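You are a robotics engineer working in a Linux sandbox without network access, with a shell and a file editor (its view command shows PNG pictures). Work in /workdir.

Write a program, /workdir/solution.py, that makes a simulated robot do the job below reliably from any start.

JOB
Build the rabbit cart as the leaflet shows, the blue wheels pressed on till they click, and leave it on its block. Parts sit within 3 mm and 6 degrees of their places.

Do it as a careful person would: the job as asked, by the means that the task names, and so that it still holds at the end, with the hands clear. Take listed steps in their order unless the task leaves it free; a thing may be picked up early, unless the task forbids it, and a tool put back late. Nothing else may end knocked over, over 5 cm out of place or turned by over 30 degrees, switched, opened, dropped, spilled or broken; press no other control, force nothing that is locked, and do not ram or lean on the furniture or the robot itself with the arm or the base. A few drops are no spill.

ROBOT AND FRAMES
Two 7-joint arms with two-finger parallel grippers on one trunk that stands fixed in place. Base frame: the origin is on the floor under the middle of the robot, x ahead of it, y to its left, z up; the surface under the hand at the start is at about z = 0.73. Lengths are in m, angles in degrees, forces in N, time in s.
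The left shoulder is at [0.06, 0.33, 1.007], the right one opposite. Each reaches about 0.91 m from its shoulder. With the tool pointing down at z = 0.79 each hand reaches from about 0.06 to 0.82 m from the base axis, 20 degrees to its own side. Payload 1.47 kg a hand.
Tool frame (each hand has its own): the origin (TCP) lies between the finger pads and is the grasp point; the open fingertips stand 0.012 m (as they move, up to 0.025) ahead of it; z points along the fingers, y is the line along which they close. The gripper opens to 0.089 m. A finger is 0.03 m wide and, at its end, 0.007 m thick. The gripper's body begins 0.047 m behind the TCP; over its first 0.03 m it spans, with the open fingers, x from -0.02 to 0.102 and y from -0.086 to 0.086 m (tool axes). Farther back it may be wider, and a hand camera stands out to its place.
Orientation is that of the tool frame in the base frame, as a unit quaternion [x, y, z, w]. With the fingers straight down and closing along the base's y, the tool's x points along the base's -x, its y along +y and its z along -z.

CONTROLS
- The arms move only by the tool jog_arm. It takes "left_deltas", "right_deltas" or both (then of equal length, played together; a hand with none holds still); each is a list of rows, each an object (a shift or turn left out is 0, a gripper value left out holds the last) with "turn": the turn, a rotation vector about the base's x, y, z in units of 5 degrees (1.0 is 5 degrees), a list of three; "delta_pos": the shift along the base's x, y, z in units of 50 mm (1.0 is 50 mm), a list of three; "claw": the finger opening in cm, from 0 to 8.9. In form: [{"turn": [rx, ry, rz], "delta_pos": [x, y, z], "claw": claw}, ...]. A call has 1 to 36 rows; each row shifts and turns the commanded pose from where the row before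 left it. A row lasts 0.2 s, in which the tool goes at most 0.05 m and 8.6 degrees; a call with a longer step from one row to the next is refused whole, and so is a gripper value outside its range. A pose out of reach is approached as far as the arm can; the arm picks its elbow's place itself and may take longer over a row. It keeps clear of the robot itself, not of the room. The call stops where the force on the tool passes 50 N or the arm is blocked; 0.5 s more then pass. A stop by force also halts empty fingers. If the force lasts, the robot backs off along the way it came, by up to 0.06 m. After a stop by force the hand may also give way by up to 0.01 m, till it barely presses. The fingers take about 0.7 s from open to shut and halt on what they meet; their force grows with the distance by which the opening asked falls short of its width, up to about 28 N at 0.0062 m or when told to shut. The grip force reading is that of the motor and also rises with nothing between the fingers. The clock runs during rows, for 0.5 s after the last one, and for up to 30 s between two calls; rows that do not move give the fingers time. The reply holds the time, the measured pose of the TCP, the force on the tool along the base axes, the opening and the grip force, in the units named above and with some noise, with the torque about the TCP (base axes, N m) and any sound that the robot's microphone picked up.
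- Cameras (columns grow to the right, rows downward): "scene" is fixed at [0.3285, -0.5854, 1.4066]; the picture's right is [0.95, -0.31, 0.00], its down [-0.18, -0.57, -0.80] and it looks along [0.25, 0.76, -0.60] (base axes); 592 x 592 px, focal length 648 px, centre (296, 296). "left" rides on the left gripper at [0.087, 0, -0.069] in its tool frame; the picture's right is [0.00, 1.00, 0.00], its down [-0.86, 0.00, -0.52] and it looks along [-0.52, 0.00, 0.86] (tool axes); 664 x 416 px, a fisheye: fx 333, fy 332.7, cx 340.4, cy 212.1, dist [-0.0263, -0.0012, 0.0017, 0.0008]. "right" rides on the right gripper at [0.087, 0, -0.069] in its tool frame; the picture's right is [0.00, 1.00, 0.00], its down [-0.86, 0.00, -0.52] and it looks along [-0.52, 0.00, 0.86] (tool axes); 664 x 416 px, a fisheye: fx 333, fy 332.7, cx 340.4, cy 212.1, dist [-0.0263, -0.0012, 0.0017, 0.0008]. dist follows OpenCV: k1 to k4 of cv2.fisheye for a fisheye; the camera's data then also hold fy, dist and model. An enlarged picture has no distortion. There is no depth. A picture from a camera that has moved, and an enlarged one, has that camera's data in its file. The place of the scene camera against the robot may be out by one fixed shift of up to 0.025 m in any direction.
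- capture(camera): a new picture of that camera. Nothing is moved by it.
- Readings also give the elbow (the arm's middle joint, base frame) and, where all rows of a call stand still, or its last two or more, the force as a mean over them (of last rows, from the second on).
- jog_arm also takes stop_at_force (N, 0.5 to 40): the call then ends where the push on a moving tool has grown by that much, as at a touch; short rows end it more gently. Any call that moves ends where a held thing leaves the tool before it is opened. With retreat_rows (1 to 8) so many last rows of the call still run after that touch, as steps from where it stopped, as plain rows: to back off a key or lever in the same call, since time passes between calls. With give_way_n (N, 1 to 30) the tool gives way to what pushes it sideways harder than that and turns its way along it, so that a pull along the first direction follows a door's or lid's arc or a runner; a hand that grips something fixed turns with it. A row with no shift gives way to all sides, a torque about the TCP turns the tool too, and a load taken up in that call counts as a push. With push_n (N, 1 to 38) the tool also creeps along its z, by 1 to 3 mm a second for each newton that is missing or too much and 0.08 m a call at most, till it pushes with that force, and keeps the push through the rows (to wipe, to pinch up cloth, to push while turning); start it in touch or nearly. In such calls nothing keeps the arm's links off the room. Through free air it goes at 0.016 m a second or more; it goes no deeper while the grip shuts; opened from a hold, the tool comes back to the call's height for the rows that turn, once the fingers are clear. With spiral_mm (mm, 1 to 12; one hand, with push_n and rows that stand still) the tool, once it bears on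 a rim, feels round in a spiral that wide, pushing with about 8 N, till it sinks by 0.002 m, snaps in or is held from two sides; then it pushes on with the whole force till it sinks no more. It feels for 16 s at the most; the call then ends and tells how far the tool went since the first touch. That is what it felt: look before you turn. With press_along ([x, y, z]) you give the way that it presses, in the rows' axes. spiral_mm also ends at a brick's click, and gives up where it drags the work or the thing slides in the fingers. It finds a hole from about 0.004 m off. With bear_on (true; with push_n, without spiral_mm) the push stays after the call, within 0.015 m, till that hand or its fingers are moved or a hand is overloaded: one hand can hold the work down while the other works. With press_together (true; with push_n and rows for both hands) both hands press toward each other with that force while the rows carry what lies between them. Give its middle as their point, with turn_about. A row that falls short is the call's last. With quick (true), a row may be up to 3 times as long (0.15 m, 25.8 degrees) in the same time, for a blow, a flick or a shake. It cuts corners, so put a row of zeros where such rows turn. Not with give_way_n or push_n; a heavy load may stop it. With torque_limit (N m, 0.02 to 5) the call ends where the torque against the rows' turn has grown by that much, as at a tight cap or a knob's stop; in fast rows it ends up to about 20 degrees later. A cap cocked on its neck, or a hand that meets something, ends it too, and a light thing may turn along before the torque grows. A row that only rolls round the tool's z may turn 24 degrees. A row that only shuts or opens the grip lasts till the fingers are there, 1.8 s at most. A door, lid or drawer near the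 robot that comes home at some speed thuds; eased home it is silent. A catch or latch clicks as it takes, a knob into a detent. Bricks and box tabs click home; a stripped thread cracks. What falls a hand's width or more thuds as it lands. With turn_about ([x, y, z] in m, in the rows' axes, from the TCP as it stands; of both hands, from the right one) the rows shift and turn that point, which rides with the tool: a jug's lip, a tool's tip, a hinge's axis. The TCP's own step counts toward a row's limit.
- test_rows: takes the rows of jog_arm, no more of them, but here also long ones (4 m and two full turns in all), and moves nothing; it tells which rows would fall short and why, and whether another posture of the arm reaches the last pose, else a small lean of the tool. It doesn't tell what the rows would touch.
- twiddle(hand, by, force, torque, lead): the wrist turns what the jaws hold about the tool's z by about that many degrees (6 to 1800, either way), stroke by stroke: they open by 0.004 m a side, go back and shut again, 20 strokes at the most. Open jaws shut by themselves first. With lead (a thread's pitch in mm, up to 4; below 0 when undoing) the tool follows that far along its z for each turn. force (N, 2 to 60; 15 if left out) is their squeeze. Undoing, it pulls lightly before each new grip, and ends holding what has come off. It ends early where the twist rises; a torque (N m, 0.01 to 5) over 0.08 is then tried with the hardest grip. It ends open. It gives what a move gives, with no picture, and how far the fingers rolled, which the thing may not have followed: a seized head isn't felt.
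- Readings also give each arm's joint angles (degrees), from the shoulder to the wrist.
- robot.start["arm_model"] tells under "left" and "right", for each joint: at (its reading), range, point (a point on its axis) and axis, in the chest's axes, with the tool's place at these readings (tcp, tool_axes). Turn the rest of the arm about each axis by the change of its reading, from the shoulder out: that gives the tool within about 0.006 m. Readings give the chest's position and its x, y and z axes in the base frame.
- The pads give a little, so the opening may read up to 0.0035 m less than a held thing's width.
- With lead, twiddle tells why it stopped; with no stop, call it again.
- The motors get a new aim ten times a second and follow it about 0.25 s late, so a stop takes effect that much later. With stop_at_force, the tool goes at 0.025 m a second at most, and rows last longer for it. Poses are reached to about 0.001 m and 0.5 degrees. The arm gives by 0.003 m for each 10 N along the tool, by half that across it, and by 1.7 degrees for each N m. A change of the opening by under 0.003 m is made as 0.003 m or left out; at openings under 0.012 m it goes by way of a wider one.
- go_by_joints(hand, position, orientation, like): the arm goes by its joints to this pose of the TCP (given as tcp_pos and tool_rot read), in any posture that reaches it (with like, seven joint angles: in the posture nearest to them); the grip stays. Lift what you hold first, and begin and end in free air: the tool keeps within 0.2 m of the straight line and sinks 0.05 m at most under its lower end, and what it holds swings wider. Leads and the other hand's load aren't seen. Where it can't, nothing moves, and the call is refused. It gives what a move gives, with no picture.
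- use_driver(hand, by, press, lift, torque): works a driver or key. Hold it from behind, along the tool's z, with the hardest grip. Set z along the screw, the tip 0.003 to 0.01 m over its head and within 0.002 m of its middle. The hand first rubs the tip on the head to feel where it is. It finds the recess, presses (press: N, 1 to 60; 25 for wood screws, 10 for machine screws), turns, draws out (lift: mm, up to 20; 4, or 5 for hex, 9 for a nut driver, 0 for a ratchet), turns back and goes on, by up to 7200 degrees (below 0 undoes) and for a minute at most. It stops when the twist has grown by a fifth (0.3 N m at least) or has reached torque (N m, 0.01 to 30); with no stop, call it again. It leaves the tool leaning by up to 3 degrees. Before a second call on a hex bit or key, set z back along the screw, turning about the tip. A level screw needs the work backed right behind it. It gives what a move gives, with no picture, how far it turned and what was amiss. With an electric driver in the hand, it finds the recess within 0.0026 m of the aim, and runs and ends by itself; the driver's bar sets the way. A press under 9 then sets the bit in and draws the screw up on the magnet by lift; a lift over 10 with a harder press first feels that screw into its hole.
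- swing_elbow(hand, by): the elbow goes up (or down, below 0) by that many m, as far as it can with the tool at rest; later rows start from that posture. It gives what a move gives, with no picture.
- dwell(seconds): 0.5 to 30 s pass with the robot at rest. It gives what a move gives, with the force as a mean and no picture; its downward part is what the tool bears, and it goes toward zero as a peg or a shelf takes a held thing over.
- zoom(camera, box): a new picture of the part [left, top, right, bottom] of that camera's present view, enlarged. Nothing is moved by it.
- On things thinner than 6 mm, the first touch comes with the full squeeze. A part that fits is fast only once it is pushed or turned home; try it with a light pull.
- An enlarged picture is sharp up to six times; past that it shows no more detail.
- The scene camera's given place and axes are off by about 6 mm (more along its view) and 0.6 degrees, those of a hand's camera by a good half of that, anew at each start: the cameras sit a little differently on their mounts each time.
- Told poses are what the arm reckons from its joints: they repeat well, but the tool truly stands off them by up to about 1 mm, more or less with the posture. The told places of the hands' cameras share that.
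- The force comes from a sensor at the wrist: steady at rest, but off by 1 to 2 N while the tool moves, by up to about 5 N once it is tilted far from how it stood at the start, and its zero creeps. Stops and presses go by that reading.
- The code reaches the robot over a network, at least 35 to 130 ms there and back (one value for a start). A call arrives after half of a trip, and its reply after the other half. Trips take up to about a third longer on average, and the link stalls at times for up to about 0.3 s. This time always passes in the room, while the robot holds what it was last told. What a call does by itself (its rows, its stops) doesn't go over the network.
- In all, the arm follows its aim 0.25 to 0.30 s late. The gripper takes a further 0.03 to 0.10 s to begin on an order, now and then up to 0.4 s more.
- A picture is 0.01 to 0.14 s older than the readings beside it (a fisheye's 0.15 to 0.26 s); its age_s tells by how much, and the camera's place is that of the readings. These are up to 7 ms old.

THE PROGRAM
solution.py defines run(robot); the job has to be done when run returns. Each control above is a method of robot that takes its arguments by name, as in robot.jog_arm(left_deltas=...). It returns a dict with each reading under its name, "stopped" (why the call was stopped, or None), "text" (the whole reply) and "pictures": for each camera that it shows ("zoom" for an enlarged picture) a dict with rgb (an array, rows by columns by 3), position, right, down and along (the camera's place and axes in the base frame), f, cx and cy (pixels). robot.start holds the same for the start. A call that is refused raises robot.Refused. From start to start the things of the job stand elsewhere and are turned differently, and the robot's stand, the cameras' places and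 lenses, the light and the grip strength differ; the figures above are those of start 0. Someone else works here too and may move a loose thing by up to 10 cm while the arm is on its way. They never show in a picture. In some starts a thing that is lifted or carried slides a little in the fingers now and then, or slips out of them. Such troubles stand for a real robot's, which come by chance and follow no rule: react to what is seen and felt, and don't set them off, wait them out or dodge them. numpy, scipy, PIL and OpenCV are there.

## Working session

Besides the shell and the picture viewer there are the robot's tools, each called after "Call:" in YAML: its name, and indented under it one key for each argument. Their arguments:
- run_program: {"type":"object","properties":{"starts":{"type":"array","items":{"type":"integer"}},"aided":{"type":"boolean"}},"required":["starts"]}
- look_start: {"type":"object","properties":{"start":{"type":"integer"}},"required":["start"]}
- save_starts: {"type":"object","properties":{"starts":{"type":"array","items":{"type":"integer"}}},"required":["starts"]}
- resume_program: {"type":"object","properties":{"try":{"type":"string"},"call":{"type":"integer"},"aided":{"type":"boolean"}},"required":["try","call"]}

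Start 0 reads:
clock: 0.0
left_tcp_pos: [0.3901, 0.2489, 1.063]
left_tool_rot: [0.0, 1.0, 0.0, -0.001]
left_force: [0.0, 0.0, 0.0]
left_wrist_torque: [0.0, 0.0, 0.0]
left_width: 0.0888
left_gripper_force: 0.0
left_joint angles: [66.7, -37.3, -38.3, 125.7, -22.1, 85.7, -143.6]
left_elbow: [0.0321, 0.4761, 1.265]
right_tcp_pos: [0.4536, -0.0925, 1.0485]
right_tool_rot: [0.0, 1.0, 0.0, 0.0]
right_force: [0.0, 0.0, 0.0]
right_wrist_torque: [0.0, 0.0, 0.0]
right_width: 0.0888
right_gripper_force: 0.1
right_joint angles: [26.8, -3.9, 4.1, 107.9, 0.3, 76.0, -149.2]
right_elbow: [0.0872, -0.3122, 1.303]
chest position: [0.0002, -0.0002, 1.0069]
chest axes: [[1.0, 0.0004, 0.0], [-0.0004, 1.0, 0.0], [0.0, 0.0, 1.0]]
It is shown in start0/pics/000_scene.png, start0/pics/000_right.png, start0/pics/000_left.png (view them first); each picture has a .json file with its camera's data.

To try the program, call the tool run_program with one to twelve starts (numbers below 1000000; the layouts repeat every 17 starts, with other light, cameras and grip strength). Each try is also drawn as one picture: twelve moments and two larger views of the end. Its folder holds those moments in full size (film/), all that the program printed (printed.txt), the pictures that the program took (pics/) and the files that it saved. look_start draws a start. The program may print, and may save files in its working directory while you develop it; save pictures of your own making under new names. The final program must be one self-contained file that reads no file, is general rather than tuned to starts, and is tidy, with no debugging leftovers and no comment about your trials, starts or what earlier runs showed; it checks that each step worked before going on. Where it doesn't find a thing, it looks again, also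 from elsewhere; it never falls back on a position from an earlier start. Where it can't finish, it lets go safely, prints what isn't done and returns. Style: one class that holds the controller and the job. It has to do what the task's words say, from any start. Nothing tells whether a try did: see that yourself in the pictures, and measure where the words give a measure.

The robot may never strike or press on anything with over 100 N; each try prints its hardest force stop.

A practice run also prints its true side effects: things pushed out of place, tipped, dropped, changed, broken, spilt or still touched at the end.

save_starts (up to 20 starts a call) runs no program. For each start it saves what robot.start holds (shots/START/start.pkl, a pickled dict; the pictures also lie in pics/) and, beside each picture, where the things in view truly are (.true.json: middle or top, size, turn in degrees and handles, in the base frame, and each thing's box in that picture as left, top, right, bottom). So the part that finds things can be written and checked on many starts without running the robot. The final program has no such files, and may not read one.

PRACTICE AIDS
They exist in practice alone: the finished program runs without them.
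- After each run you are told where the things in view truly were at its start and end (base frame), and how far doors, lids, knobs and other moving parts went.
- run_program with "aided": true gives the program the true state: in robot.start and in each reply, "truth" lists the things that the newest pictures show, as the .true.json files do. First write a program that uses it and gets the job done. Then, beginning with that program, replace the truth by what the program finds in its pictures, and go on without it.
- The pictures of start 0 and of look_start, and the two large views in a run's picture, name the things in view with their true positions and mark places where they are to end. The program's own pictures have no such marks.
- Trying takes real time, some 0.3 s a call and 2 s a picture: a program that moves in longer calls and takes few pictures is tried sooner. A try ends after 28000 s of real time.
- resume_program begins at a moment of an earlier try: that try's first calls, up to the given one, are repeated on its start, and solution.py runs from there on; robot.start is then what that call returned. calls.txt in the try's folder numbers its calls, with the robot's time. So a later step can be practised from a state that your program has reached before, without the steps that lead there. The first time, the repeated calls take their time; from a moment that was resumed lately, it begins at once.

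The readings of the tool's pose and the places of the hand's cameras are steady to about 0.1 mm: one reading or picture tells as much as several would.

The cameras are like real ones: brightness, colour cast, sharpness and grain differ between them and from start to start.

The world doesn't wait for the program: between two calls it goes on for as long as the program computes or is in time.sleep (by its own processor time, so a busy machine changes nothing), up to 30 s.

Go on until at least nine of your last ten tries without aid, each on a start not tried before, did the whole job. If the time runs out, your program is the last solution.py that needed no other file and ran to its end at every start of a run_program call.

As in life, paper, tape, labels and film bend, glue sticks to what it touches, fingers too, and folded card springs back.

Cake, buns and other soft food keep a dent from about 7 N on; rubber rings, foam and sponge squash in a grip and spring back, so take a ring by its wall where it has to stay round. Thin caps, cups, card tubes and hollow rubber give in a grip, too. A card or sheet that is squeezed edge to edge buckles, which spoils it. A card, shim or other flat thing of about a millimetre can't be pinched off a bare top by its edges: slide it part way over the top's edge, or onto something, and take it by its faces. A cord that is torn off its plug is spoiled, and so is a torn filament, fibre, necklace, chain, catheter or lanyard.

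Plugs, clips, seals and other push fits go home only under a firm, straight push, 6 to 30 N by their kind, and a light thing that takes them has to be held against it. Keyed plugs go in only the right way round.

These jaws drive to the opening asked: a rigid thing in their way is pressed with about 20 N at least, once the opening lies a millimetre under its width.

```bash
cd /workdir; ls -laR . | head -50; for f in start0/pics/*.json; do echo $f; cat $f; echo; done; nproc; free -g; python3 -c "import cv2, numpy, scipy; print(cv2.__version__, numpy.__version__, scipy.__version__)"
```

```text
.:
total 16
drwxr-xr-x  4 agent agent 4096 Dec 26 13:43 .
drwxr-xr-x 22 root  root  4096 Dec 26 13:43 ..
drwxr-xr-x  2 agent agent 4096 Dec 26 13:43 pics
drwxr-xr-x  3 agent agent 4096 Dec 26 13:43 start0

./pics:
total 8
drwxr-xr-x 2 agent agent 4096 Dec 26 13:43 .
drwxr-xr-x 4 agent agent 4096 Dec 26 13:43 ..

./start0:
total 12
drwxr-xr-x 3 agent agent 4096 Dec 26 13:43 .
drwxr-xr-x 4 agent agent 4096 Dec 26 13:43 ..
drwxr-xr-x 2 agent agent 4096 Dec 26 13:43 pics

./start0/pics:
total 1228
drwxr-xr-x 2 agent agent   4096 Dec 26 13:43 .
drwxr-xr-x 3 agent agent   4096 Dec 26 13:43 ..
-rw-r--r-- 1 agent agent    272 Jan  1  1970 000_left.json
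-rw-r--r-- 1 agent agent 320340 Jan  1  1970 000_left.png
-rw-r--r-- 1 agent agent    273 Jan  1  1970 000_right.json
-rw-r--r-- 1 agent agent 402654 Jan  1  1970 000_right.png
-rw-r--r-- 1 agent agent    197 Jan  1  1970 000_scene.json
-rw-r--r-- 1 agent agent 506771 Jan  1  1970 000_scene.png
start0/pics/000_left.json
{"position": [0.3039, 0.2495, 1.1331], "right": [-0.0023, 1.0, 0.0017], "down": [0.8569, 0.0011, 0.5154], "along": [0.5154, 0.0027, -0.8569], "f": 333.0, "cx": 340.4, "cy": 212.1, "fy": 332.7, "dist": [-0.0263, -0.0012, 0.0017, 0.0008], "model": "fisheye", "age_s": 0.225}
start0/pics/000_right.json
{"position": [0.3664, -0.0928, 1.1178], "right": [-0.0026, 1.0, 0.0014], "down": [0.8562, 0.0014, 0.5165], "along": [0.5165, 0.0025, -0.8562], "f": 333.0, "cx": 340.4, "cy": 212.1, "fy": 332.7, "dist": [-0.0263, -0.0012, 0.0017, 0.0008], "model": "fisheye", "age_s": 0.172}
start0/pics/000_scene.json
{"position": [0.3285, -0.5854, 1.4066], "right": [0.9511, -0.309, 0.0], "down": [-0.1844, -0.5674, -0.8025], "along": [0.248, 0.7632, -0.5966], "f": 648.3, "cx": 296.0, "cy": 296.0, "age_s": 0.091}
2
               total        used        free      shared  buff/cache   available
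Mem:               3           0           3           0           0           3
Swap:              0           0           0
4.12.0 2.3.5 1.16.1
```

View /workdir/start0/pics/000_scene.png

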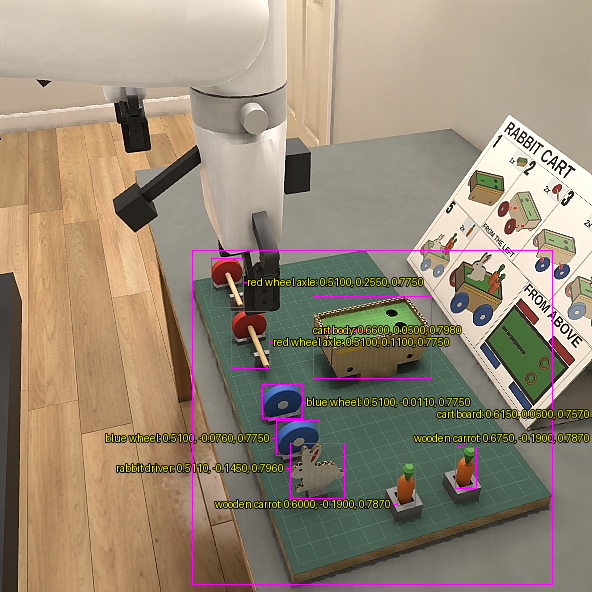

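View /workdir/start0/pics/000_right.png

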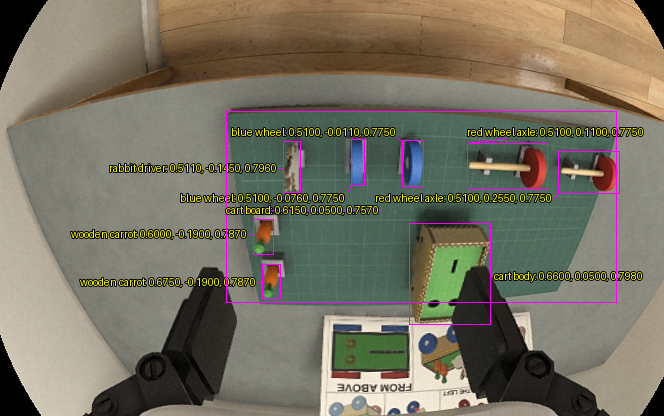

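View /workdir/start0/pics/000_left.png

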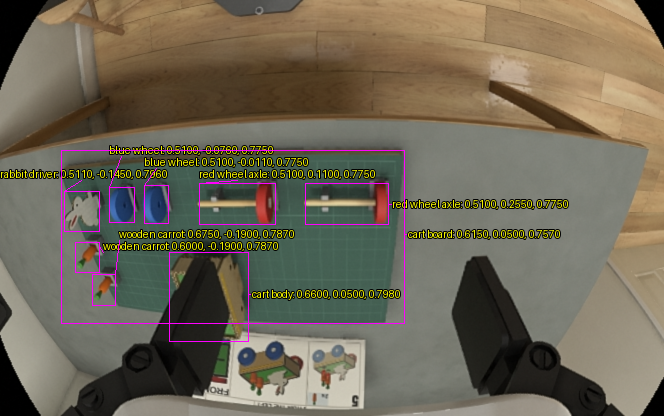

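```bash
cd /workdir; cat > solution.py <<'EOF'
import numpy as np
from PIL import Image
def run(robot):
    print(robot.start.keys())
    for k,v in robot.start.items():
        if k not in ('pictures',):
            print(k, v)
    for name, box in [('leaf',[400,100,592,440]),('leafa',[440,110,592,262]),('leafb',[400,190,520,330]),('leafc',[470,270,592,430]),('body',[305,275,440,390]),('axles',[190,250,310,370]),('blue',[240,375,360,505]),('carrots',[380,430,500,530])]:
        r = robot.zoom(camera='scene', box=box)
        p = r['pictures']['zoom']
        print(name, {k:v for k,v in p.items() if k!='rgb'}, p['rgb'].shape)
        Image.fromarray(p['rgb']).save('z_%s.png'%name)
    print(r['text'])
EOF
```

```text
(no output)
```

Call:
run_program:
  starts: [0]
  aided: true

```text
start 0: the program ran to its end; ended at 3 s after 8 calls; force stops 0; side effects: none; picture: runs/001_start0/film.png
truly, at the start (base frame, m): red wheel axle middle [0.51, 0.255, 0.775], turned 90.0 degrees; wooden carrot middle [0.6, -0.19, 0.787], turned -90.0 degrees; red wheel axle middle [0.51, 0.11, 0.775], turned 90.0 degrees; wooden carrot middle [0.675, -0.19, 0.787], turned -90.0 degrees; rabbit driver middle [0.511, -0.145, 0.796], turned -90.0 degrees; blue wheel middle [0.51, -0.011, 0.775], turned -64.0 degrees; blue wheel middle [0.51, -0.076, 0.775], turned -64.0 degrees; cart body middle [0.66, 0.05, 0.798], turned -90.0 degrees; cart board middle [0.615, 0.05, 0.757], turned -90.0 degrees
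truly, at the end (base frame, m): red wheel axle middle [0.51, 0.255, 0.775], turned 90.0 degrees; wooden carrot middle [0.6, -0.19, 0.787], turned -90.0 degrees; red wheel axle middle [0.51, 0.11, 0.775], turned 90.0 degrees; wooden carrot middle [0.675, -0.19, 0.787], turned -90.0 degrees; rabbit driver middle [0.511, -0.145, 0.796], turned -90.0 degrees; blue wheel middle [0.51, -0.011, 0.775], turned -64.0 degrees; blue wheel middle [0.51, -0.076, 0.775], turned -64.0 degrees; cart body middle [0.66, 0.05, 0.798], turned -90.0 degrees; cart board middle [0.615, 0.05, 0.757], turned -90.0 degrees
0928, 0.1913]], 'axis': [[0.0, 0.0, 1.0], [-0.4509, 0.8926, 0.0], [-0.0612, -0.0309, 0.9976], [-0.5139, 0.8578, -0.0049], [0.8331, 0.4977, -0.2416], [-0.5129, 0.8585, 0.0], [-0.0002, -0.0002, -1.0]], 'slides': [False, False, False, False, False, False, False], 'tcp': [0.4534, -0.0928, 0.0415], 'tool_axes': [[-1.0, -0.0005, 0.0002], [-0.0005, 1.0, -0.0002], [-0.0002, -0.0002, -1.0]]}}
leaf {'position': array([ 0.3285, -0.5854,  1.4066]), 'right': array([ 0.9511, -0.309 ,  0.    ]), 'down': array([-0.1844, -0.5674, -0.8025]), 'along': array([ 0.248 ,  0.7632, -0.5966]), 'f': 1128.8, 'cx': 76.6, 'cy': 341.3, 'age_s': 0.091} (592, 592, 3)
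leafa {'position': array([ 0.3285, -0.5854,  1.4066]), 'right': array([ 0.9511, -0.309 ,  0.    ]), 'down': array([-0.1844, -0.5674, -0.8025]), 'along': array([ 0.248 ,  0.7632, -0.5966]), 'f': 2524.9, 'cx': -560.8, 'cy': 724.4, 'age_s': 0.103} (592, 592, 3)
leafb {'position': array([ 0.3285, -0.5854,  1.4066]), 'right': array([ 0.9511, -0.309 ,  0.    ]), 'down': array([-0.1844, -0.5674, -0.8025]), 'along': array([ 0.248 ,  0.7632, -0.5966]), 'f': 2741.4, 'cx': -397.5, 'cy': 448.2, 'age_s': 0.111} (592, 592, 3)
leafc {'position': array([ 0.3285, -0.5854,  1.4066]), 'right': array([ 0.9511, -0.309 ,  0.    ]), 'down': array([-0.1844, -0.5674, -0.8025]), 'along': array([ 0.248 ,  0.7632, -0.5966]), 'f': 2398.7, 'cx': -503.2, 'cy': 96.2, 'age_s': 0.085} (592, 592, 3)
body {'position': array([ 0.3285, -0.5854,  1.4066]), 'right': array([ 0.9511, -0.309 ,  0.    ]), 'down': array([-0.1844, -0.5674, -0.8025]), 'along': array([ 0.248 ,  0.7632, -0.5966]), 'f': 2842.9, 'cx': -39.5, 'cy': 135.9, 'age_s': 0.093} (592, 592, 3)
axles {'position': array([ 0.3285, -0.5854,  1.4066]), 'right': array([ 0.9511, -0.309 ,  0.    ]), 'down': array([-0.1844, -0.5674, -0.8025]), 'along': array([ 0.248 ,  0.7632, -0.5966]), 'f': 3198.3, 'cx': 522.9, 'cy': 226.9, 'age_s': 0.111} (592, 592, 3)
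blue {'position': array([ 0.3285, -0.5854,  1.4066]), 'right': array([ 0.9511, -0.309 ,  0.    ]), 'down': array([-0.1844, -0.5674, -0.8025]), 'along': array([ 0.248 ,  0.7632, -0.5966]), 'f': 2952.2, 'cx': 277.8, 'cy': -359.8, 'age_s': 0.116} (592, 592, 3)
carrots {'position': array([ 0.3285, -0.5854,  1.4066]), 'right': array([ 0.9511, -0.309 ,  0.    ]), 'down': array([-0.1844, -0.5674, -0.8025]), 'along': array([ 0.248 ,  0.7632, -0.5966]), 'f': 3198.3, 'cx': -414.4, 'cy': -611.7, 'age_s': 0.111} (592, 592, 3)
4.93 times; it has an f, cx and cy of its own
```

Call:
save_starts:
  starts: [0,1,2,3,4,5,6,7,8,9,10,11,12,13,14,15,16]

```text
shots/0: start.pkl, pics/000_scene.true.json, pics/000_right.true.json, pics/000_left.true.json
shots/1: start.pkl, pics/000_scene.true.json, pics/000_right.true.json, pics/000_left.true.json
shots/2: start.pkl, pics/000_scene.true.json, pics/000_right.true.json, pics/000_left.true.json
shots/3: start.pkl, pics/000_scene.true.json, pics/000_right.true.json, pics/000_left.true.json
shots/4: start.pkl, pics/000_scene.true.json, pics/000_right.true.json, pics/000_left.true.json
shots/5: start.pkl, pics/000_scene.true.json, pics/000_right.true.json, pics/000_left.true.json
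shots/6: start.pkl, pics/000_scene.true.json, pics/000_right.true.json, pics/000_left.true.json
shots/7: start.pkl, pics/000_scene.true.json, pics/000_right.true.json, pics/000_left.true.json
shots/8: start.pkl, pics/000_scene.true.json, pics/000_right.true.json, pics/000_left.true.json
shots/9: start.pkl, pics/000_scene.true.json, pics/000_right.true.json, pics/000_left.true.json
shots/10: start.pkl, pics/000_scene.true.json, pics/000_right.true.json, pics/000_left.true.json
shots/11: start.pkl, pics/000_scene.true.json, pics/000_right.true.json, pics/000_left.true.json
shots/12: start.pkl, pics/000_scene.true.json, pics/000_right.true.json, pics/000_left.true.json
shots/13: start.pkl, pics/000_scene.true.json, pics/000_right.true.json, pics/000_left.true.json
shots/14: start.pkl, pics/000_scene.true.json, pics/000_right.true.json, pics/000_left.true.json
shots/15: start.pkl, pics/000_scene.true.json, pics/000_right.true.json, pics/000_left.true.json
shots/16: start.pkl, pics/000_scene.true.json, pics/000_right.true.json, pics/000_left.true.json
```

```bash
cd /workdir; ls -R runs/001_start0 | head -50; cat runs/001_start0/printed.txt | head -40; cat shots/0/pics/000_scene.true.json; echo; ls shots/0/pics
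```

```text
runs/001_start0:
calls.txt
film
film.png
pics
printed.txt
solution.py
z_axles.png
z_blue.png
z_body.png
z_carrots.png
z_leaf.png
z_leafa.png
z_leafb.png
z_leafc.png

runs/001_start0/film:
00_0s.png
01_0s.png
02_0s.png
03_0s.png
04_0s.png
05_0s.png
06_3s.png
07_3s.png
08_3s.png
09_3s.png
10_3s.png
11_3s.png

runs/001_start0/pics:
000_left.json
000_left.png
000_right.json
000_right.png
000_scene.json
000_scene.png
001_zoom.json
001_zoom.png
002_zoom.json
002_zoom.png
003_zoom.json
003_zoom.png
004_zoom.json
004_zoom.png
005_zoom.json
005_zoom.png
006_zoom.json
006_zoom.png
007_zoom.json
dict_keys(['stopped', 'text', 'clock', 'left_tcp_pos', 'left_tool_rot', 'left_force', 'left_wrist_torque', 'left_width', 'left_gripper_force', 'left_joint angles', 'left_elbow', 'right_tcp_pos', 'right_tool_rot', 'right_force', 'right_wrist_torque', 'right_width', 'right_gripper_force', 'right_joint angles', 'right_elbow', 'chest position', 'chest axes', 'truth', 'pictures', 'arm_model'])
stopped None
text clock: 0.0
left_tcp_pos: [0.3901, 0.2489, 1.063]
left_tool_rot: [0.0, 1.0, 0.0, -0.001]
left_force: [0.0, 0.0, 0.0]
left_wrist_torque: [0.0, 0.0, 0.0]
left_width: 0.0888
left_gripper_force: 0.0
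left_joint angles: [66.7, -37.3, -38.3, 125.7, -22.1, 85.7, -143.6]
left_elbow: [0.0321, 0.4761, 1.265]
right_tcp_pos: [0.4536, -0.0925, 1.0485]
right_tool_rot: [0.0, 1.0, 0.0, 0.0]
right_force: [0.0, 0.0, 0.0]
right_wrist_torque: [0.0, 0.0, 0.0]
right_width: 0.0888
right_gripper_force: 0.1
right_joint angles: [26.8, -3.9, 4.1, 107.9, 0.3, 76.0, -149.2]
right_elbow: [0.0872, -0.3122, 1.303]
chest position: [0.0002, -0.0002, 1.0069]
chest axes: [[1.0, 0.0004, 0.0], [-0.0004, 1.0, 0.0], [0.0, 0.0, 1.0]]
clock 0.0
left_tcp_pos [0.3901, 0.2489, 1.063]
left_tool_rot [0.0, 1.0, 0.0, -0.001]
left_force [0.0, 0.0, 0.0]
left_wrist_torque [0.0, 0.0, 0.0]
left_width 0.0888
left_gripper_force 0.0
left_joint angles [66.7, -37.3, -38.3, 125.7, -22.1, 85.7, -143.6]
left_elbow [0.0321, 0.4761, 1.265]
right_tcp_pos [0.4536, -0.0925, 1.0485]
right_tool_rot [0.0, 1.0, 0.0, 0.0]
right_force [0.0, 0.0, 0.0]
right_wrist_torque [0.0, 0.0, 0.0]
right_width 0.0888
right_gripper_force 0.1
right_joint angles [26.8, -3.9, 4.1, 107.9, 0.3, 76.0, -149.2]
right_elbow [0.0872, -0.3122, 1.303]
chest position [0.0002, -0.0002, 1.0069]
chest axes [[1.0, 0.0004, 0.0], [-0.0004, 1.0, 0.0], [0.0, 0.0, 1.0]]
{"time_s": 0.0, "things": [{"name": "red wheel axle", "centre": [0.51, 0.255, 0.775], "size": [0.051, 0.051, 0.1], "yaw": 90.0, "tilt": 90, "foot_top_z": [0.75, 0.801], "box": [211, 258, 243, 307]}, {"name": "wooden carrot", "centre": [0.6, -0.19, 0.787], "size": [0.018, 0.018, 0.074], "yaw": -90.0, "tilt": 0, "foot_top_z": [0.75, 0.824], "box": [397, 463, 415, 505]}, {"name": "red wheel axle", "centre": [0.51, 0.11, 0.775], "size": [0.051, 0.051, 0.1], "yaw": 90.0, "tilt": 90, "foot_top_z": [0.75, 0.801], "box": [231, 311, 269, 368]}, {"name": "wooden carrot", "centre": [0.675, -0.19, 0.787], "size": [0.018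, 0.018, 0.074], "yaw": -90.0, "tilt": 0, "foot_top_z": [0.75, 0.824], "box": [455, 447, 476, 488]}, {"name": "rabbit driver", "centre": [0.511, -0.145, 0.796], "size": [0.005, 0.064, 0.093], "yaw": -90.0, "tilt": 0, "foot_top_z": [0.75, 0.843], "box": [290, 443, 344, 498]}, {"name": "blue wheel", "centre": [0.51, -0.011, 0.775], "size": [0.051, 0.051, 0.012], "yaw": -64.0, "tilt": 90, "foot_top_z": [0.75, 0.801], "box": [262, 384, 302, 418]}, {"name": "blue wheel", "centre": [0.51, -0.076, 0.775], "size": [0.051, 0.051, 0.012], "yaw": -64.0, "tilt": 90, "foot_top_z": [0.75, 0.801], "box": [276, 420, 319, 455]}, {"name": "cart body", "centre": [0.66, 0.05, 0.798], "size": [0.075, 0.144, 0.057], "yaw": -90.0, "tilt": 0, "foot_top_z": [0.77, 0.827], "box": [313, 296, 431, 378]}, {"name": "cart board", "centre": [0.615, 0.05, 0.757], "size": [0.56, 0.32, 0.054], "yaw": -90.0, "tilt": 0, "foot_top_z": [0.73, 0.784], "box": [192, 250, 552, 584]}]}
000_left.json
000_left.png
000_left.true.json
000_right.json
000_right.png
000_right.true.json
000_scene.json
000_scene.png
000_scene.true.json
```

View /workdir/runs/001_start0/z_leaf.png

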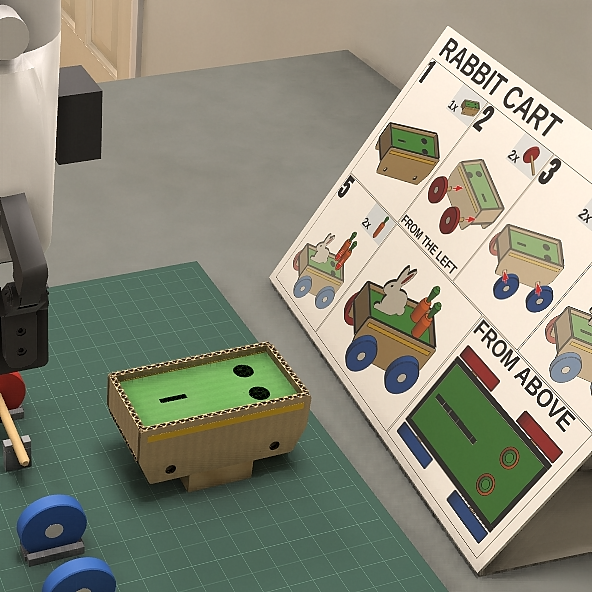

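View /workdir/runs/001_start0/z_leafa.png

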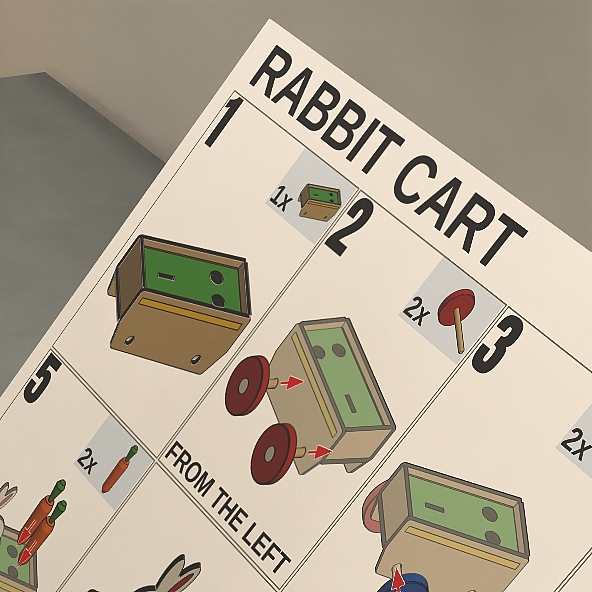

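View /workdir/runs/001_start0/z_leafb.png

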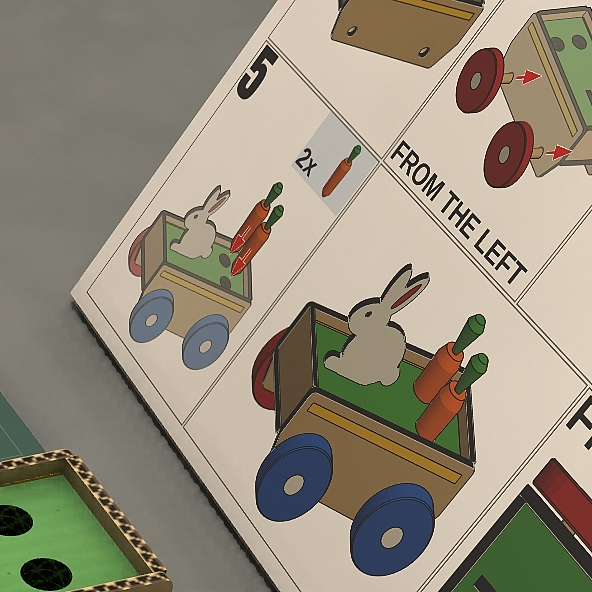

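View /workdir/runs/001_start0/z_leafc.png

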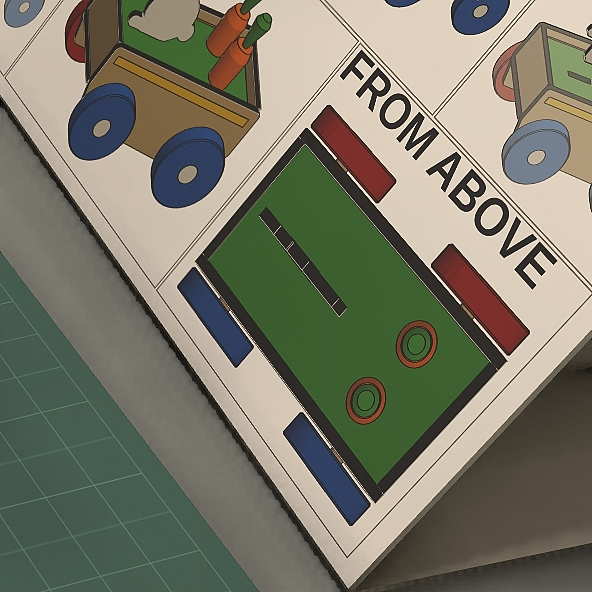

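View /workdir/runs/001_start0/z_body.png

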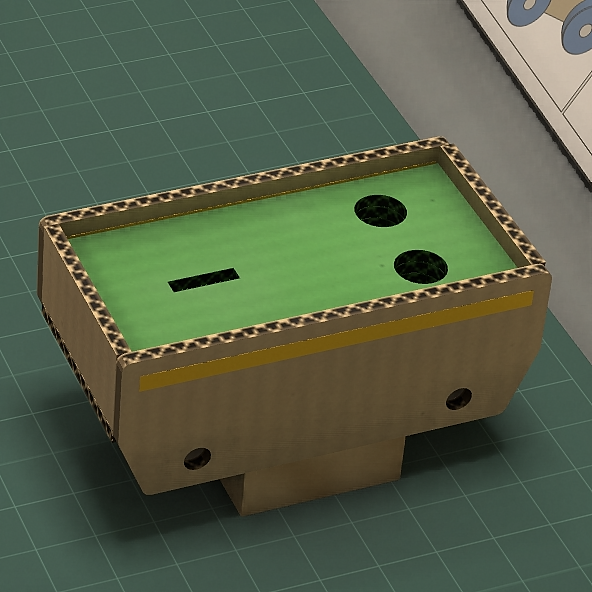

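View /workdir/runs/001_start0/z_axles.png

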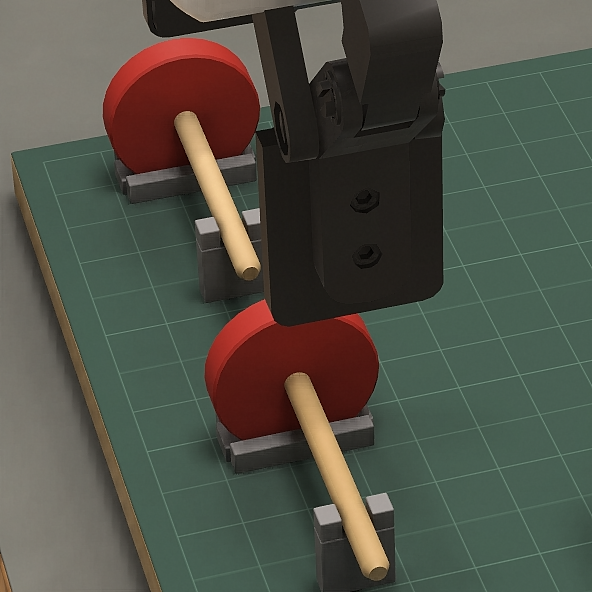

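View /workdir/runs/001_start0/z_blue.png

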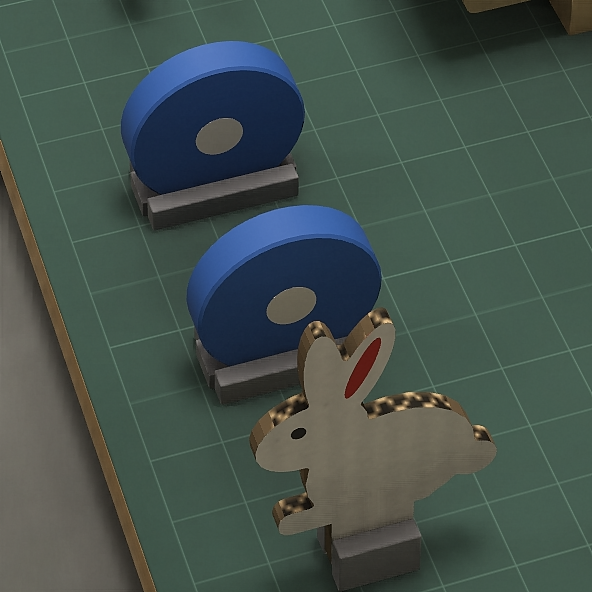

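View /workdir/runs/001_start0/z_carrots.png

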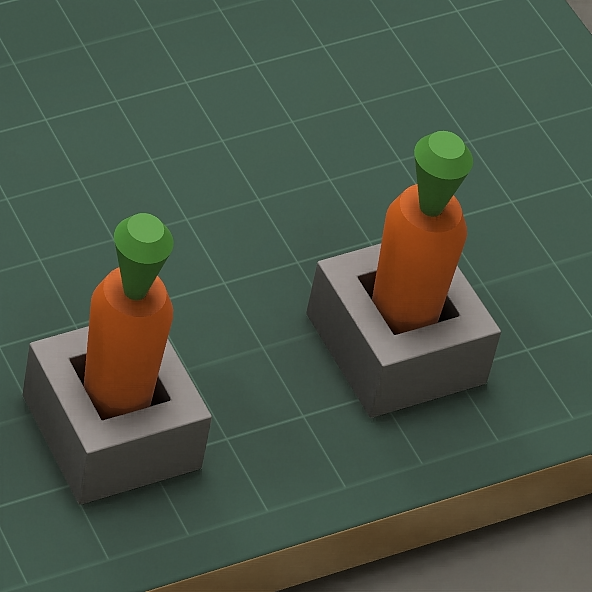

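```bash
cd /workdir; cat > show_truth.py <<'EOF'
import json,pickle,numpy as np
from PIL import Image
for s in range(17):
    things={}
    T=[]
    for c in ('scene','left','right'):
        for t in json.load(open(f'shots/{s}/pics/000_{c}.true.json'))['things']:
            k=(t['name'],tuple(t['centre']))
            if k not in things: things[k]=t
    st=pickle.load(open(f'shots/{s}/start.pkl','rb'))
    print('START',s, st['left_tcp_pos'], st['right_tcp_pos'], st['chest position'], st['pictures']['scene']['position'], st['pictures']['scene']['along'])
    for k,t in sorted(things.items()):
        print('   ',t['name'],t['centre'],t['size'],t['yaw'],t['tilt'],t['foot_top_z'])
ims=[Image.open(f'shots/{s}/pics/000_scene.png') for s in range(17)]
for j,(a,b) in enumerate([(0,9),(9,17)]):
    M=Image.new('RGB',(592*3,592*3))
    for i,im in enumerate(ims[a:b]): M.paste(im,((i%3)*592,(i//3)*592))
    M.save(f'pics/scenes{j}.png')
EOF
python3 show_truth.py
```

```text
START 0 [0.3901, 0.2489, 1.063] [0.4536, -0.0925, 1.0485] [0.0002, -0.0002, 1.0069] [ 0.3285 -0.5854  1.4066] [ 0.248   0.7632 -0.5966]
    blue wheel [0.51, -0.076, 0.775] [0.051, 0.051, 0.012] -64.0 90 [0.75, 0.801]
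    blue wheel [0.51, -0.011, 0.775] [0.051, 0.051, 0.012] -64.0 90 [0.75, 0.801]
    cart board [0.615, 0.05, 0.757] [0.56, 0.32, 0.054] -90.0 0 [0.73, 0.784]
    cart body [0.66, 0.05, 0.798] [0.075, 0.144, 0.057] -90.0 0 [0.77, 0.827]
    rabbit driver [0.511, -0.145, 0.796] [0.005, 0.064, 0.093] -90.0 0 [0.75, 0.843]
    red wheel axle [0.51, 0.11, 0.775] [0.051, 0.051, 0.1] 90.0 90 [0.75, 0.801]
    red wheel axle [0.51, 0.255, 0.775] [0.051, 0.051, 0.1] 90.0 90 [0.75, 0.801]
    wooden carrot [0.6, -0.19, 0.787] [0.018, 0.018, 0.074] -90.0 0 [0.75, 0.824]
    wooden carrot [0.675, -0.19, 0.787] [0.018, 0.018, 0.074] -90.0 0 [0.75, 0.824]
START 1 [0.4984, 0.0798, 1.0626] [0.3693, -0.2783, 1.1126] [0.0001, -0.0, 1.0071] [ 0.4315 -0.7189  1.4518] [ 0.1397  0.7326 -0.6662]
    blue wheel [0.51, -0.226, 0.775] [0.051, 0.051, 0.012] -64.0 90 [0.75, 0.801]
    blue wheel [0.51, -0.161, 0.775] [0.051, 0.051, 0.012] -64.0 90 [0.75, 0.801]
    cart board [0.615, -0.1, 0.757] [0.56, 0.32, 0.054] -90.0 0 [0.73, 0.784]
    cart body [0.66, -0.1, 0.798] [0.075, 0.144, 0.057] -90.0 0 [0.77, 0.827]
    rabbit driver [0.511, -0.295, 0.796] [0.005, 0.064, 0.093] -90.0 0 [0.75, 0.843]
    red wheel axle [0.51, -0.04, 0.775] [0.051, 0.051, 0.1] 90.0 90 [0.75, 0.801]
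    red wheel axle [0.51, 0.105, 0.775] [0.051, 0.051, 0.1] 90.0 90 [0.75, 0.801]
    wooden carrot [0.6, -0.34, 0.787] [0.018, 0.018, 0.074] -90.0 0 [0.75, 0.824]
    wooden carrot [0.675, -0.34, 0.787] [0.018, 0.018, 0.074] -90.0 0 [0.75, 0.824]
START 2 [0.411, 0.2132, 1.0923] [0.3541, -0.6017, 1.1286] [0.0, 0.0001, 1.0071] [0.4328 0.4532 1.6647] [ 0.198  -0.4964 -0.8452]
    blue wheel [0.61, -0.126, 0.775] [0.051, 0.051, 0.012] -64.0 90 [0.75, 0.801]
    blue wheel [0.61, -0.061, 0.775] [0.051, 0.051, 0.012] -64.0 90 [0.75, 0.801]
    rabbit driver [0.611, -0.195, 0.796] [0.005, 0.064, 0.093] -90.0 0 [0.75, 0.843]
    red wheel axle [0.61, 0.06, 0.775] [0.051, 0.051, 0.1] 90.0 90 [0.75, 0.801]
    red wheel axle [0.61, 0.205, 0.775] [0.051, 0.051, 0.1] 90.0 90 [0.75, 0.801]
    wooden carrot [0.7, -0.24, 0.787] [0.018, 0.018, 0.074] -90.0 0 [0.75, 0.824]
    wooden carrot [0.775, -0.24, 0.787] [0.018, 0.018, 0.074] -90.0 0 [0.75, 0.824]
START 3 [0.3903, 0.2484, 1.122] [0.3767, -0.5755, 1.1023] [-0.0001, 0.0001, 1.007] [ 0.108  -0.4623  1.7102] [ 0.4203  0.5189 -0.7444]
    blue wheel [0.56, -0.076, 0.775] [0.051, 0.051, 0.012] -64.0 90 [0.75, 0.801]
    blue wheel [0.56, -0.011, 0.775] [0.051, 0.051, 0.012] -64.0 90 [0.75, 0.801]
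    rabbit driver [0.561, -0.145, 0.796] [0.005, 0.064, 0.093] -90.0 0 [0.75, 0.843]
    red wheel axle [0.56, 0.11, 0.775] [0.051, 0.051, 0.1] 90.0 90 [0.75, 0.801]
    red wheel axle [0.56, 0.255, 0.775] [0.051, 0.051, 0.1] 90.0 90 [0.75, 0.801]
    wooden carrot [0.65, -0.19, 0.787] [0.018, 0.018, 0.074] -90.0 0 [0.75, 0.824]
    wooden carrot [0.725, -0.19, 0.787] [0.018, 0.018, 0.074] -90.0 0 [0.75, 0.824]
START 4 [0.4156, 0.2036, 1.064] [0.3771, -0.5747, 1.0847] [0.0, 0.0, 1.0069] [ 0.4353 -0.45    1.8209] [ 0.1632  0.4674 -0.8689]
    blue wheel [0.56, -0.076, 0.775] [0.051, 0.051, 0.012] -64.0 90 [0.75, 0.801]
    blue wheel [0.56, -0.011, 0.775] [0.051, 0.051, 0.012] -64.0 90 [0.75, 0.801]
    cart board [0.665, 0.05, 0.757] [0.56, 0.32, 0.054] -90.0 0 [0.73, 0.784]
    cart body [0.71, 0.05, 0.798] [0.075, 0.144, 0.057] -90.0 0 [0.77, 0.827]
    rabbit driver [0.561, -0.145, 0.796] [0.005, 0.064, 0.093] -90.0 0 [0.75, 0.843]
    red wheel axle [0.56, 0.11, 0.775] [0.051, 0.051, 0.1] 90.0 90 [0.75, 0.801]
    red wheel axle [0.56, 0.255, 0.775] [0.051, 0.051, 0.1] 90.0 90 [0.75, 0.801]
    wooden carrot [0.65, -0.19, 0.787] [0.018, 0.018, 0.074] -90.0 0 [0.75, 0.824]
    wooden carrot [0.725, -0.19, 0.787] [0.018, 0.018, 0.074] -90.0 0 [0.75, 0.824]
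START 5 [0.3438, 0.188, 1.1248] [0.3549, -0.6009, 1.0573] [-0.0001, -0.0001, 1.007] [ 0.1004 -0.5914  1.6737] [ 0.3706  0.591  -0.7165]
    blue wheel [0.51, -0.126, 0.775] [0.051, 0.051, 0.012] -64.0 90 [0.75, 0.801]
    blue wheel [0.51, -0.061, 0.775] [0.051, 0.051, 0.012] -64.0 90 [0.75, 0.801]
    rabbit driver [0.511, -0.195, 0.796] [0.005, 0.064, 0.093] -90.0 0 [0.75, 0.843]
    red wheel axle [0.51, 0.06, 0.775] [0.051, 0.051, 0.1] 90.0 90 [0.75, 0.801]
    red wheel axle [0.51, 0.205, 0.775] [0.051, 0.051, 0.1] 90.0 90 [0.75, 0.801]
    wooden carrot [0.6, -0.24, 0.787] [0.018, 0.018, 0.074] -90.0 0 [0.75, 0.824]
    wooden carrot [0.675, -0.24, 0.787] [0.018, 0.018, 0.074] -90.0 0 [0.75, 0.824]
START 6 [0.373, 0.1192, 1.1441] [0.3546, -0.6011, 1.098] [0.0, 0.0002, 1.0071] [0.2122 0.5379 1.4525] [ 0.4683 -0.6275 -0.622 ]
    blue wheel [0.61, -0.126, 0.775] [0.051, 0.051, 0.012] -64.0 90 [0.75, 0.801]
    blue wheel [0.61, -0.061, 0.775] [0.051, 0.051, 0.012] -64.0 90 [0.75, 0.801]
    rabbit driver [0.611, -0.195, 0.796] [0.005, 0.064, 0.093] -90.0 0 [0.75, 0.843]
    red wheel axle [0.61, 0.06, 0.775] [0.051, 0.051, 0.1] 90.0 90 [0.75, 0.801]
    red wheel axle [0.61, 0.205, 0.775] [0.051, 0.051, 0.1] 90.0 90 [0.75, 0.801]
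    wooden carrot [0.7, -0.24, 0.787] [0.018, 0.018, 0.074] -90.0 0 [0.75, 0.824]
    wooden carrot [0.775, -0.24, 0.787] [0.018, 0.018, 0.074] -90.0 0 [0.75, 0.824]
START 7 [0.3738, 0.1165, 1.1231] [0.3284, -0.6272, 1.1031] [-0.0, 0.0001, 1.0071] [ 0.2975 -0.6793  1.7039] [ 0.2541  0.598  -0.7601]
    blue wheel [0.51, -0.176, 0.775] [0.051, 0.051, 0.012] -64.0 90 [0.75, 0.801]
    blue wheel [0.51, -0.111, 0.775] [0.051, 0.051, 0.012] -64.0 90 [0.75, 0.801]
    rabbit driver [0.511, -0.245, 0.796] [0.005, 0.064, 0.093] -90.0 0 [0.75, 0.843]
    red wheel axle [0.51, 0.01, 0.775] [0.051, 0.051, 0.1] 90.0 90 [0.75, 0.801]
    red wheel axle [0.51, 0.155, 0.775] [0.051, 0.051, 0.1] 90.0 90 [0.75, 0.801]
    wooden carrot [0.6, -0.29, 0.787] [0.018, 0.018, 0.074] -90.0 0 [0.75, 0.824]
    wooden carrot [0.675, -0.29, 0.787] [0.018, 0.018, 0.074] -90.0 0 [0.75, 0.824]
START 8 [0.3651, 0.1421, 1.1239] [0.3422, -0.1905, 1.1213] [-0.0, 0.0001, 1.0069] [0.168  0.9277 1.5108] [ 0.2476 -0.8206 -0.515 ]
    blue wheel [0.41, -0.176, 0.775] [0.051, 0.051, 0.012] -64.0 90 [0.75, 0.801]
    blue wheel [0.41, -0.111, 0.775] [0.051, 0.051, 0.012] -64.0 90 [0.75, 0.801]
    cart board [0.515, -0.05, 0.757] [0.56, 0.32, 0.054] -90.0 0 [0.73, 0.784]
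    cart body [0.56, -0.05, 0.798] [0.075, 0.144, 0.057] -90.0 0 [0.77, 0.827]
    rabbit driver [0.411, -0.245, 0.796] [0.005, 0.064, 0.093] -90.0 0 [0.75, 0.843]
    red wheel axle [0.41, 0.01, 0.775] [0.051, 0.051, 0.1] 90.0 90 [0.75, 0.801]
    red wheel axle [0.41, 0.155, 0.775] [0.051, 0.051, 0.1] 90.0 90 [0.75, 0.801]
    wooden carrot [0.5, -0.29, 0.787] [0.018, 0.018, 0.074] -90.0 0 [0.75, 0.824]
    wooden carrot [0.575, -0.29, 0.787] [0.018, 0.018, 0.074] -90.0 0 [0.75, 0.824]
START 9 [0.4062, 0.2206, 1.071] [0.4088, -0.2167, 1.0927] [0.0002, -0.0001, 1.007] [0.4594 0.6295 1.5267] [-0.0356 -0.6848 -0.7279]
    blue wheel [0.41, -0.126, 0.775] [0.051, 0.051, 0.012] -64.0 90 [0.75, 0.801]
    blue wheel [0.41, -0.061, 0.775] [0.051, 0.051, 0.012] -64.0 90 [0.75, 0.801]
    cart board [0.515, 0.0, 0.757] [0.56, 0.32, 0.054] -90.0 0 [0.73, 0.784]
    cart body [0.56, 0.0, 0.798] [0.075, 0.144, 0.057] -90.0 0 [0.77, 0.827]
    rabbit driver [0.411, -0.195, 0.796] [0.005, 0.064, 0.093] -90.0 0 [0.75, 0.843]
    red wheel axle [0.41, 0.06, 0.775] [0.051, 0.051, 0.1] 90.0 90 [0.75, 0.801]
    red wheel axle [0.41, 0.205, 0.775] [0.051, 0.051, 0.1] 90.0 90 [0.75, 0.801]
    wooden carrot [0.5, -0.24, 0.787] [0.018, 0.018, 0.074] -90.0 0 [0.75, 0.824]
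    wooden carrot [0.575, -0.24, 0.787] [0.018, 0.018, 0.074] -90.0 0 [0.75, 0.824]
START 10 [0.3857, 0.0679, 1.1014] [0.3408, -0.1934, 1.138] [0.0001, 0.0003, 1.007] [ 0.141  -0.5679  1.5388] [ 0.426   0.5154 -0.7435]
    blue wheel [0.41, -0.226, 0.775] [0.051, 0.051, 0.012] -64.0 90 [0.75, 0.801]
    blue wheel [0.41, -0.161, 0.775] [0.051, 0.051, 0.012] -64.0 90 [0.75, 0.801]
    cart board [0.515, -0.1, 0.757] [0.56, 0.32, 0.054] -90.0 0 [0.73, 0.784]
    cart body [0.56, -0.1, 0.798] [0.075, 0.144, 0.057] -90.0 0 [0.77, 0.827]
    rabbit driver [0.411, -0.295, 0.796] [0.005, 0.064, 0.093] -90.0 0 [0.75, 0.843]
    red wheel axle [0.41, -0.04, 0.775] [0.051, 0.051, 0.1] 90.0 90 [0.75, 0.801]
    red wheel axle [0.41, 0.105, 0.775] [0.051, 0.051, 0.1] 90.0 90 [0.75, 0.801]
    wooden carrot [0.5, -0.34, 0.787] [0.018, 0.018, 0.074] -90.0 0 [0.75, 0.824]
    wooden carrot [0.575, -0.34, 0.787] [0.018, 0.018, 0.074] -90.0 0 [0.75, 0.824]
START 11 [0.3753, 0.112, 1.1225] [0.4175, -0.1995, 1.0868] [0.0001, 0.0, 1.007] [0.3583 0.694  1.3512] [ 0.1066 -0.8468 -0.5211]
    blue wheel [0.41, -0.176, 0.775] [0.051, 0.051, 0.012] -64.0 90 [0.75, 0.801]
    blue wheel [0.41, -0.111, 0.775] [0.051, 0.051, 0.012] -64.0 90 [0.75, 0.801]
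    cart board [0.515, -0.05, 0.757] [0.56, 0.32, 0.054] -90.0 0 [0.73, 0.784]
    cart body [0.56, -0.05, 0.798] [0.075, 0.144, 0.057] -90.0 0 [0.77, 0.827]
    rabbit driver [0.411, -0.245, 0.796] [0.005, 0.064, 0.093] -90.0 0 [0.75, 0.843]
    red wheel axle [0.41, 0.01, 0.775] [0.051, 0.051, 0.1] 90.0 90 [0.75, 0.801]
    red wheel axle [0.41, 0.155, 0.775] [0.051, 0.051, 0.1] 90.0 90 [0.75, 0.801]
    wooden carrot [0.5, -0.29, 0.787] [0.018, 0.018, 0.074] -90.0 0 [0.75, 0.824]
    wooden carrot [0.575, -0.29, 0.787] [0.018, 0.018, 0.074] -90.0 0 [0.75, 0.824]
START 12 [0.4212, 0.2846, 1.0379] [0.3789, -0.5723, 1.0842] [0.0001, 0.0, 1.0069] [-0.0868  1.6672  2.089 ] [ 0.3169 -0.7619 -0.5649]
    blue wheel [0.51, -0.076, 0.775] [0.051, 0.051, 0.012] -64.0 90 [0.75, 0.801]
    blue wheel [0.51, -0.011, 0.775] [0.051, 0.051, 0.012] -64.0 90 [0.75, 0.801]
    cart board [0.615, 0.05, 0.757] [0.56, 0.32, 0.054] -90.0 0 [0.73, 0.784]
    cart body [0.66, 0.05, 0.798] [0.075, 0.144, 0.057] -90.0 0 [0.77, 0.827]
    rabbit driver [0.511, -0.145, 0.796] [0.005, 0.064, 0.093] -90.0 0 [0.75, 0.843]
    red wheel axle [0.51, 0.11, 0.775] [0.051, 0.051, 0.1] 90.0 90 [0.75, 0.801]
    red wheel axle [0.51, 0.255, 0.775] [0.051, 0.051, 0.1] 90.0 90 [0.75, 0.801]
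    wooden carrot [0.6, -0.19, 0.787] [0.018, 0.018, 0.074] -90.0 0 [0.75, 0.824]
    wooden carrot [0.675, -0.19, 0.787] [0.018, 0.018, 0.074] -90.0 0 [0.75, 0.824]
START 13 [0.419, 0.1974, 1.0538] [0.4363, -0.1546, 1.0704] [0.0002, -0.0001, 1.007] [0.2947 0.1465 1.7552] [ 0.1486 -0.1941 -0.9697]
    blue wheel [0.46, -0.126, 0.775] [0.051, 0.051, 0.012] -64.0 90 [0.75, 0.801]
    blue wheel [0.46, -0.061, 0.775] [0.051, 0.051, 0.012] -64.0 90 [0.75, 0.801]
    cart board [0.565, 0.0, 0.757] [0.56, 0.32, 0.054] -90.0 0 [0.73, 0.784]
    cart body [0.61, 0.0, 0.798] [0.075, 0.144, 0.057] -90.0 0 [0.77, 0.827]
    rabbit driver [0.461, -0.195, 0.796] [0.005, 0.064, 0.093] -90.0 0 [0.75, 0.843]
    red wheel axle [0.46, 0.06, 0.775] [0.051, 0.051, 0.1] 90.0 90 [0.75, 0.801]
    red wheel axle [0.46, 0.205, 0.775] [0.051, 0.051, 0.1] 90.0 90 [0.75, 0.801]
    wooden carrot [0.55, -0.24, 0.787] [0.018, 0.018, 0.074] -90.0 0 [0.75, 0.824]
    wooden carrot [0.625, -0.24, 0.787] [0.018, 0.018, 0.074] -90.0 0 [0.75, 0.824]
START 14 [0.3738, 0.1144, 1.0919] [0.358, -0.1585, 1.1276] [-0.0001, -0.0, 1.007] [ 0.3142 -0.5196  1.6017] [ 0.2171  0.5348 -0.8166]
    blue wheel [0.46, -0.176, 0.775] [0.051, 0.051, 0.012] -64.0 90 [0.75, 0.801]
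    blue wheel [0.46, -0.111, 0.775] [0.051, 0.051, 0.012] -64.0 90 [0.75, 0.801]
    cart board [0.565, -0.05, 0.757] [0.56, 0.32, 0.054] -90.0 0 [0.73, 0.784]
    cart body [0.61, -0.05, 0.798] [0.075, 0.144, 0.057] -90.0 0 [0.77, 0.827]
    rabbit driver [0.461, -0.245, 0.796] [0.005, 0.064, 0.093] -90.0 0 [0.75, 0.843]
    red wheel axle [0.46, 0.01, 0.775] [0.051, 0.051, 0.1] 90.0 90 [0.75, 0.801]
    red wheel axle [0.46, 0.155, 0.775] [0.051, 0.051, 0.1] 90.0 90 [0.75, 0.801]
    wooden carrot [0.55, -0.29, 0.787] [0.018, 0.018, 0.074] -90.0 0 [0.75, 0.824]
    wooden carrot [0.625, -0.29, 0.787] [0.018, 0.018, 0.074] -90.0 0 [0.75, 0.824]
START 15 [0.4144, 0.2058, 1.0798] [0.4381, -0.1481, 1.0571] [0.0001, 0.0, 1.007] [ 0.2582 -0.5943  1.4833] [ 0.3351  0.6103 -0.7178]
    blue wheel [0.41, -0.126, 0.775] [0.051, 0.051, 0.012] -64.0 90 [0.75, 0.801]
    blue wheel [0.41, -0.061, 0.775] [0.051, 0.051, 0.012] -64.0 90 [0.75, 0.801]
    cart board [0.515, 0.0, 0.757] [0.56, 0.32, 0.054] -90.0 0 [0.73, 0.784]
    cart body [0.56, 0.0, 0.798] [0.075, 0.144, 0.057] -90.0 0 [0.77, 0.827]
    rabbit driver [0.411, -0.195, 0.796] [0.005, 0.064, 0.093] -90.0 0 [0.75, 0.843]
    red wheel axle [0.41, 0.06, 0.775] [0.051, 0.051, 0.1] 90.0 90 [0.75, 0.801]
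    red wheel axle [0.41, 0.205, 0.775] [0.051, 0.051, 0.1] 90.0 90 [0.75, 0.801]
    wooden carrot [0.5, -0.24, 0.787] [0.018, 0.018, 0.074] -90.0 0 [0.75, 0.824]
    wooden carrot [0.575, -0.24, 0.787] [0.018, 0.018, 0.074] -90.0 0 [0.75, 0.824]
START 16 [0.4101, 0.2154, 1.0726] [0.3682, -0.1333, 1.1092] [0.0, -0.0, 1.0069] [ 0.3108 -0.5701  1.4261] [ 0.2358  0.7411 -0.6287]
    blue wheel [0.46, -0.076, 0.775] [0.051, 0.051, 0.012] -64.0 90 [0.75, 0.801]
    blue wheel [0.46, -0.011, 0.775] [0.051, 0.051, 0.012] -64.0 90 [0.75, 0.801]
    cart board [0.565, 0.05, 0.757] [0.56, 0.32, 0.054] -90.0 0 [0.73, 0.784]
    cart body [0.61, 0.05, 0.798] [0.075, 0.144, 0.057] -90.0 0 [0.77, 0.827]
    rabbit driver [0.461, -0.145, 0.796] [0.005, 0.064, 0.093] -90.0 0 [0.75, 0.843]
    red wheel axle [0.46, 0.11, 0.775] [0.051, 0.051, 0.1] 90.0 90 [0.75, 0.801]
    red wheel axle [0.46, 0.255, 0.775] [0.051, 0.051, 0.1] 90.0 90 [0.75, 0.801]
    wooden carrot [0.55, -0.19, 0.787] [0.018, 0.018, 0.074] -90.0 0 [0.75, 0.824]
    wooden carrot [0.625, -0.19, 0.787] [0.018, 0.018, 0.074] -90.0 0 [0.75, 0.824]
```

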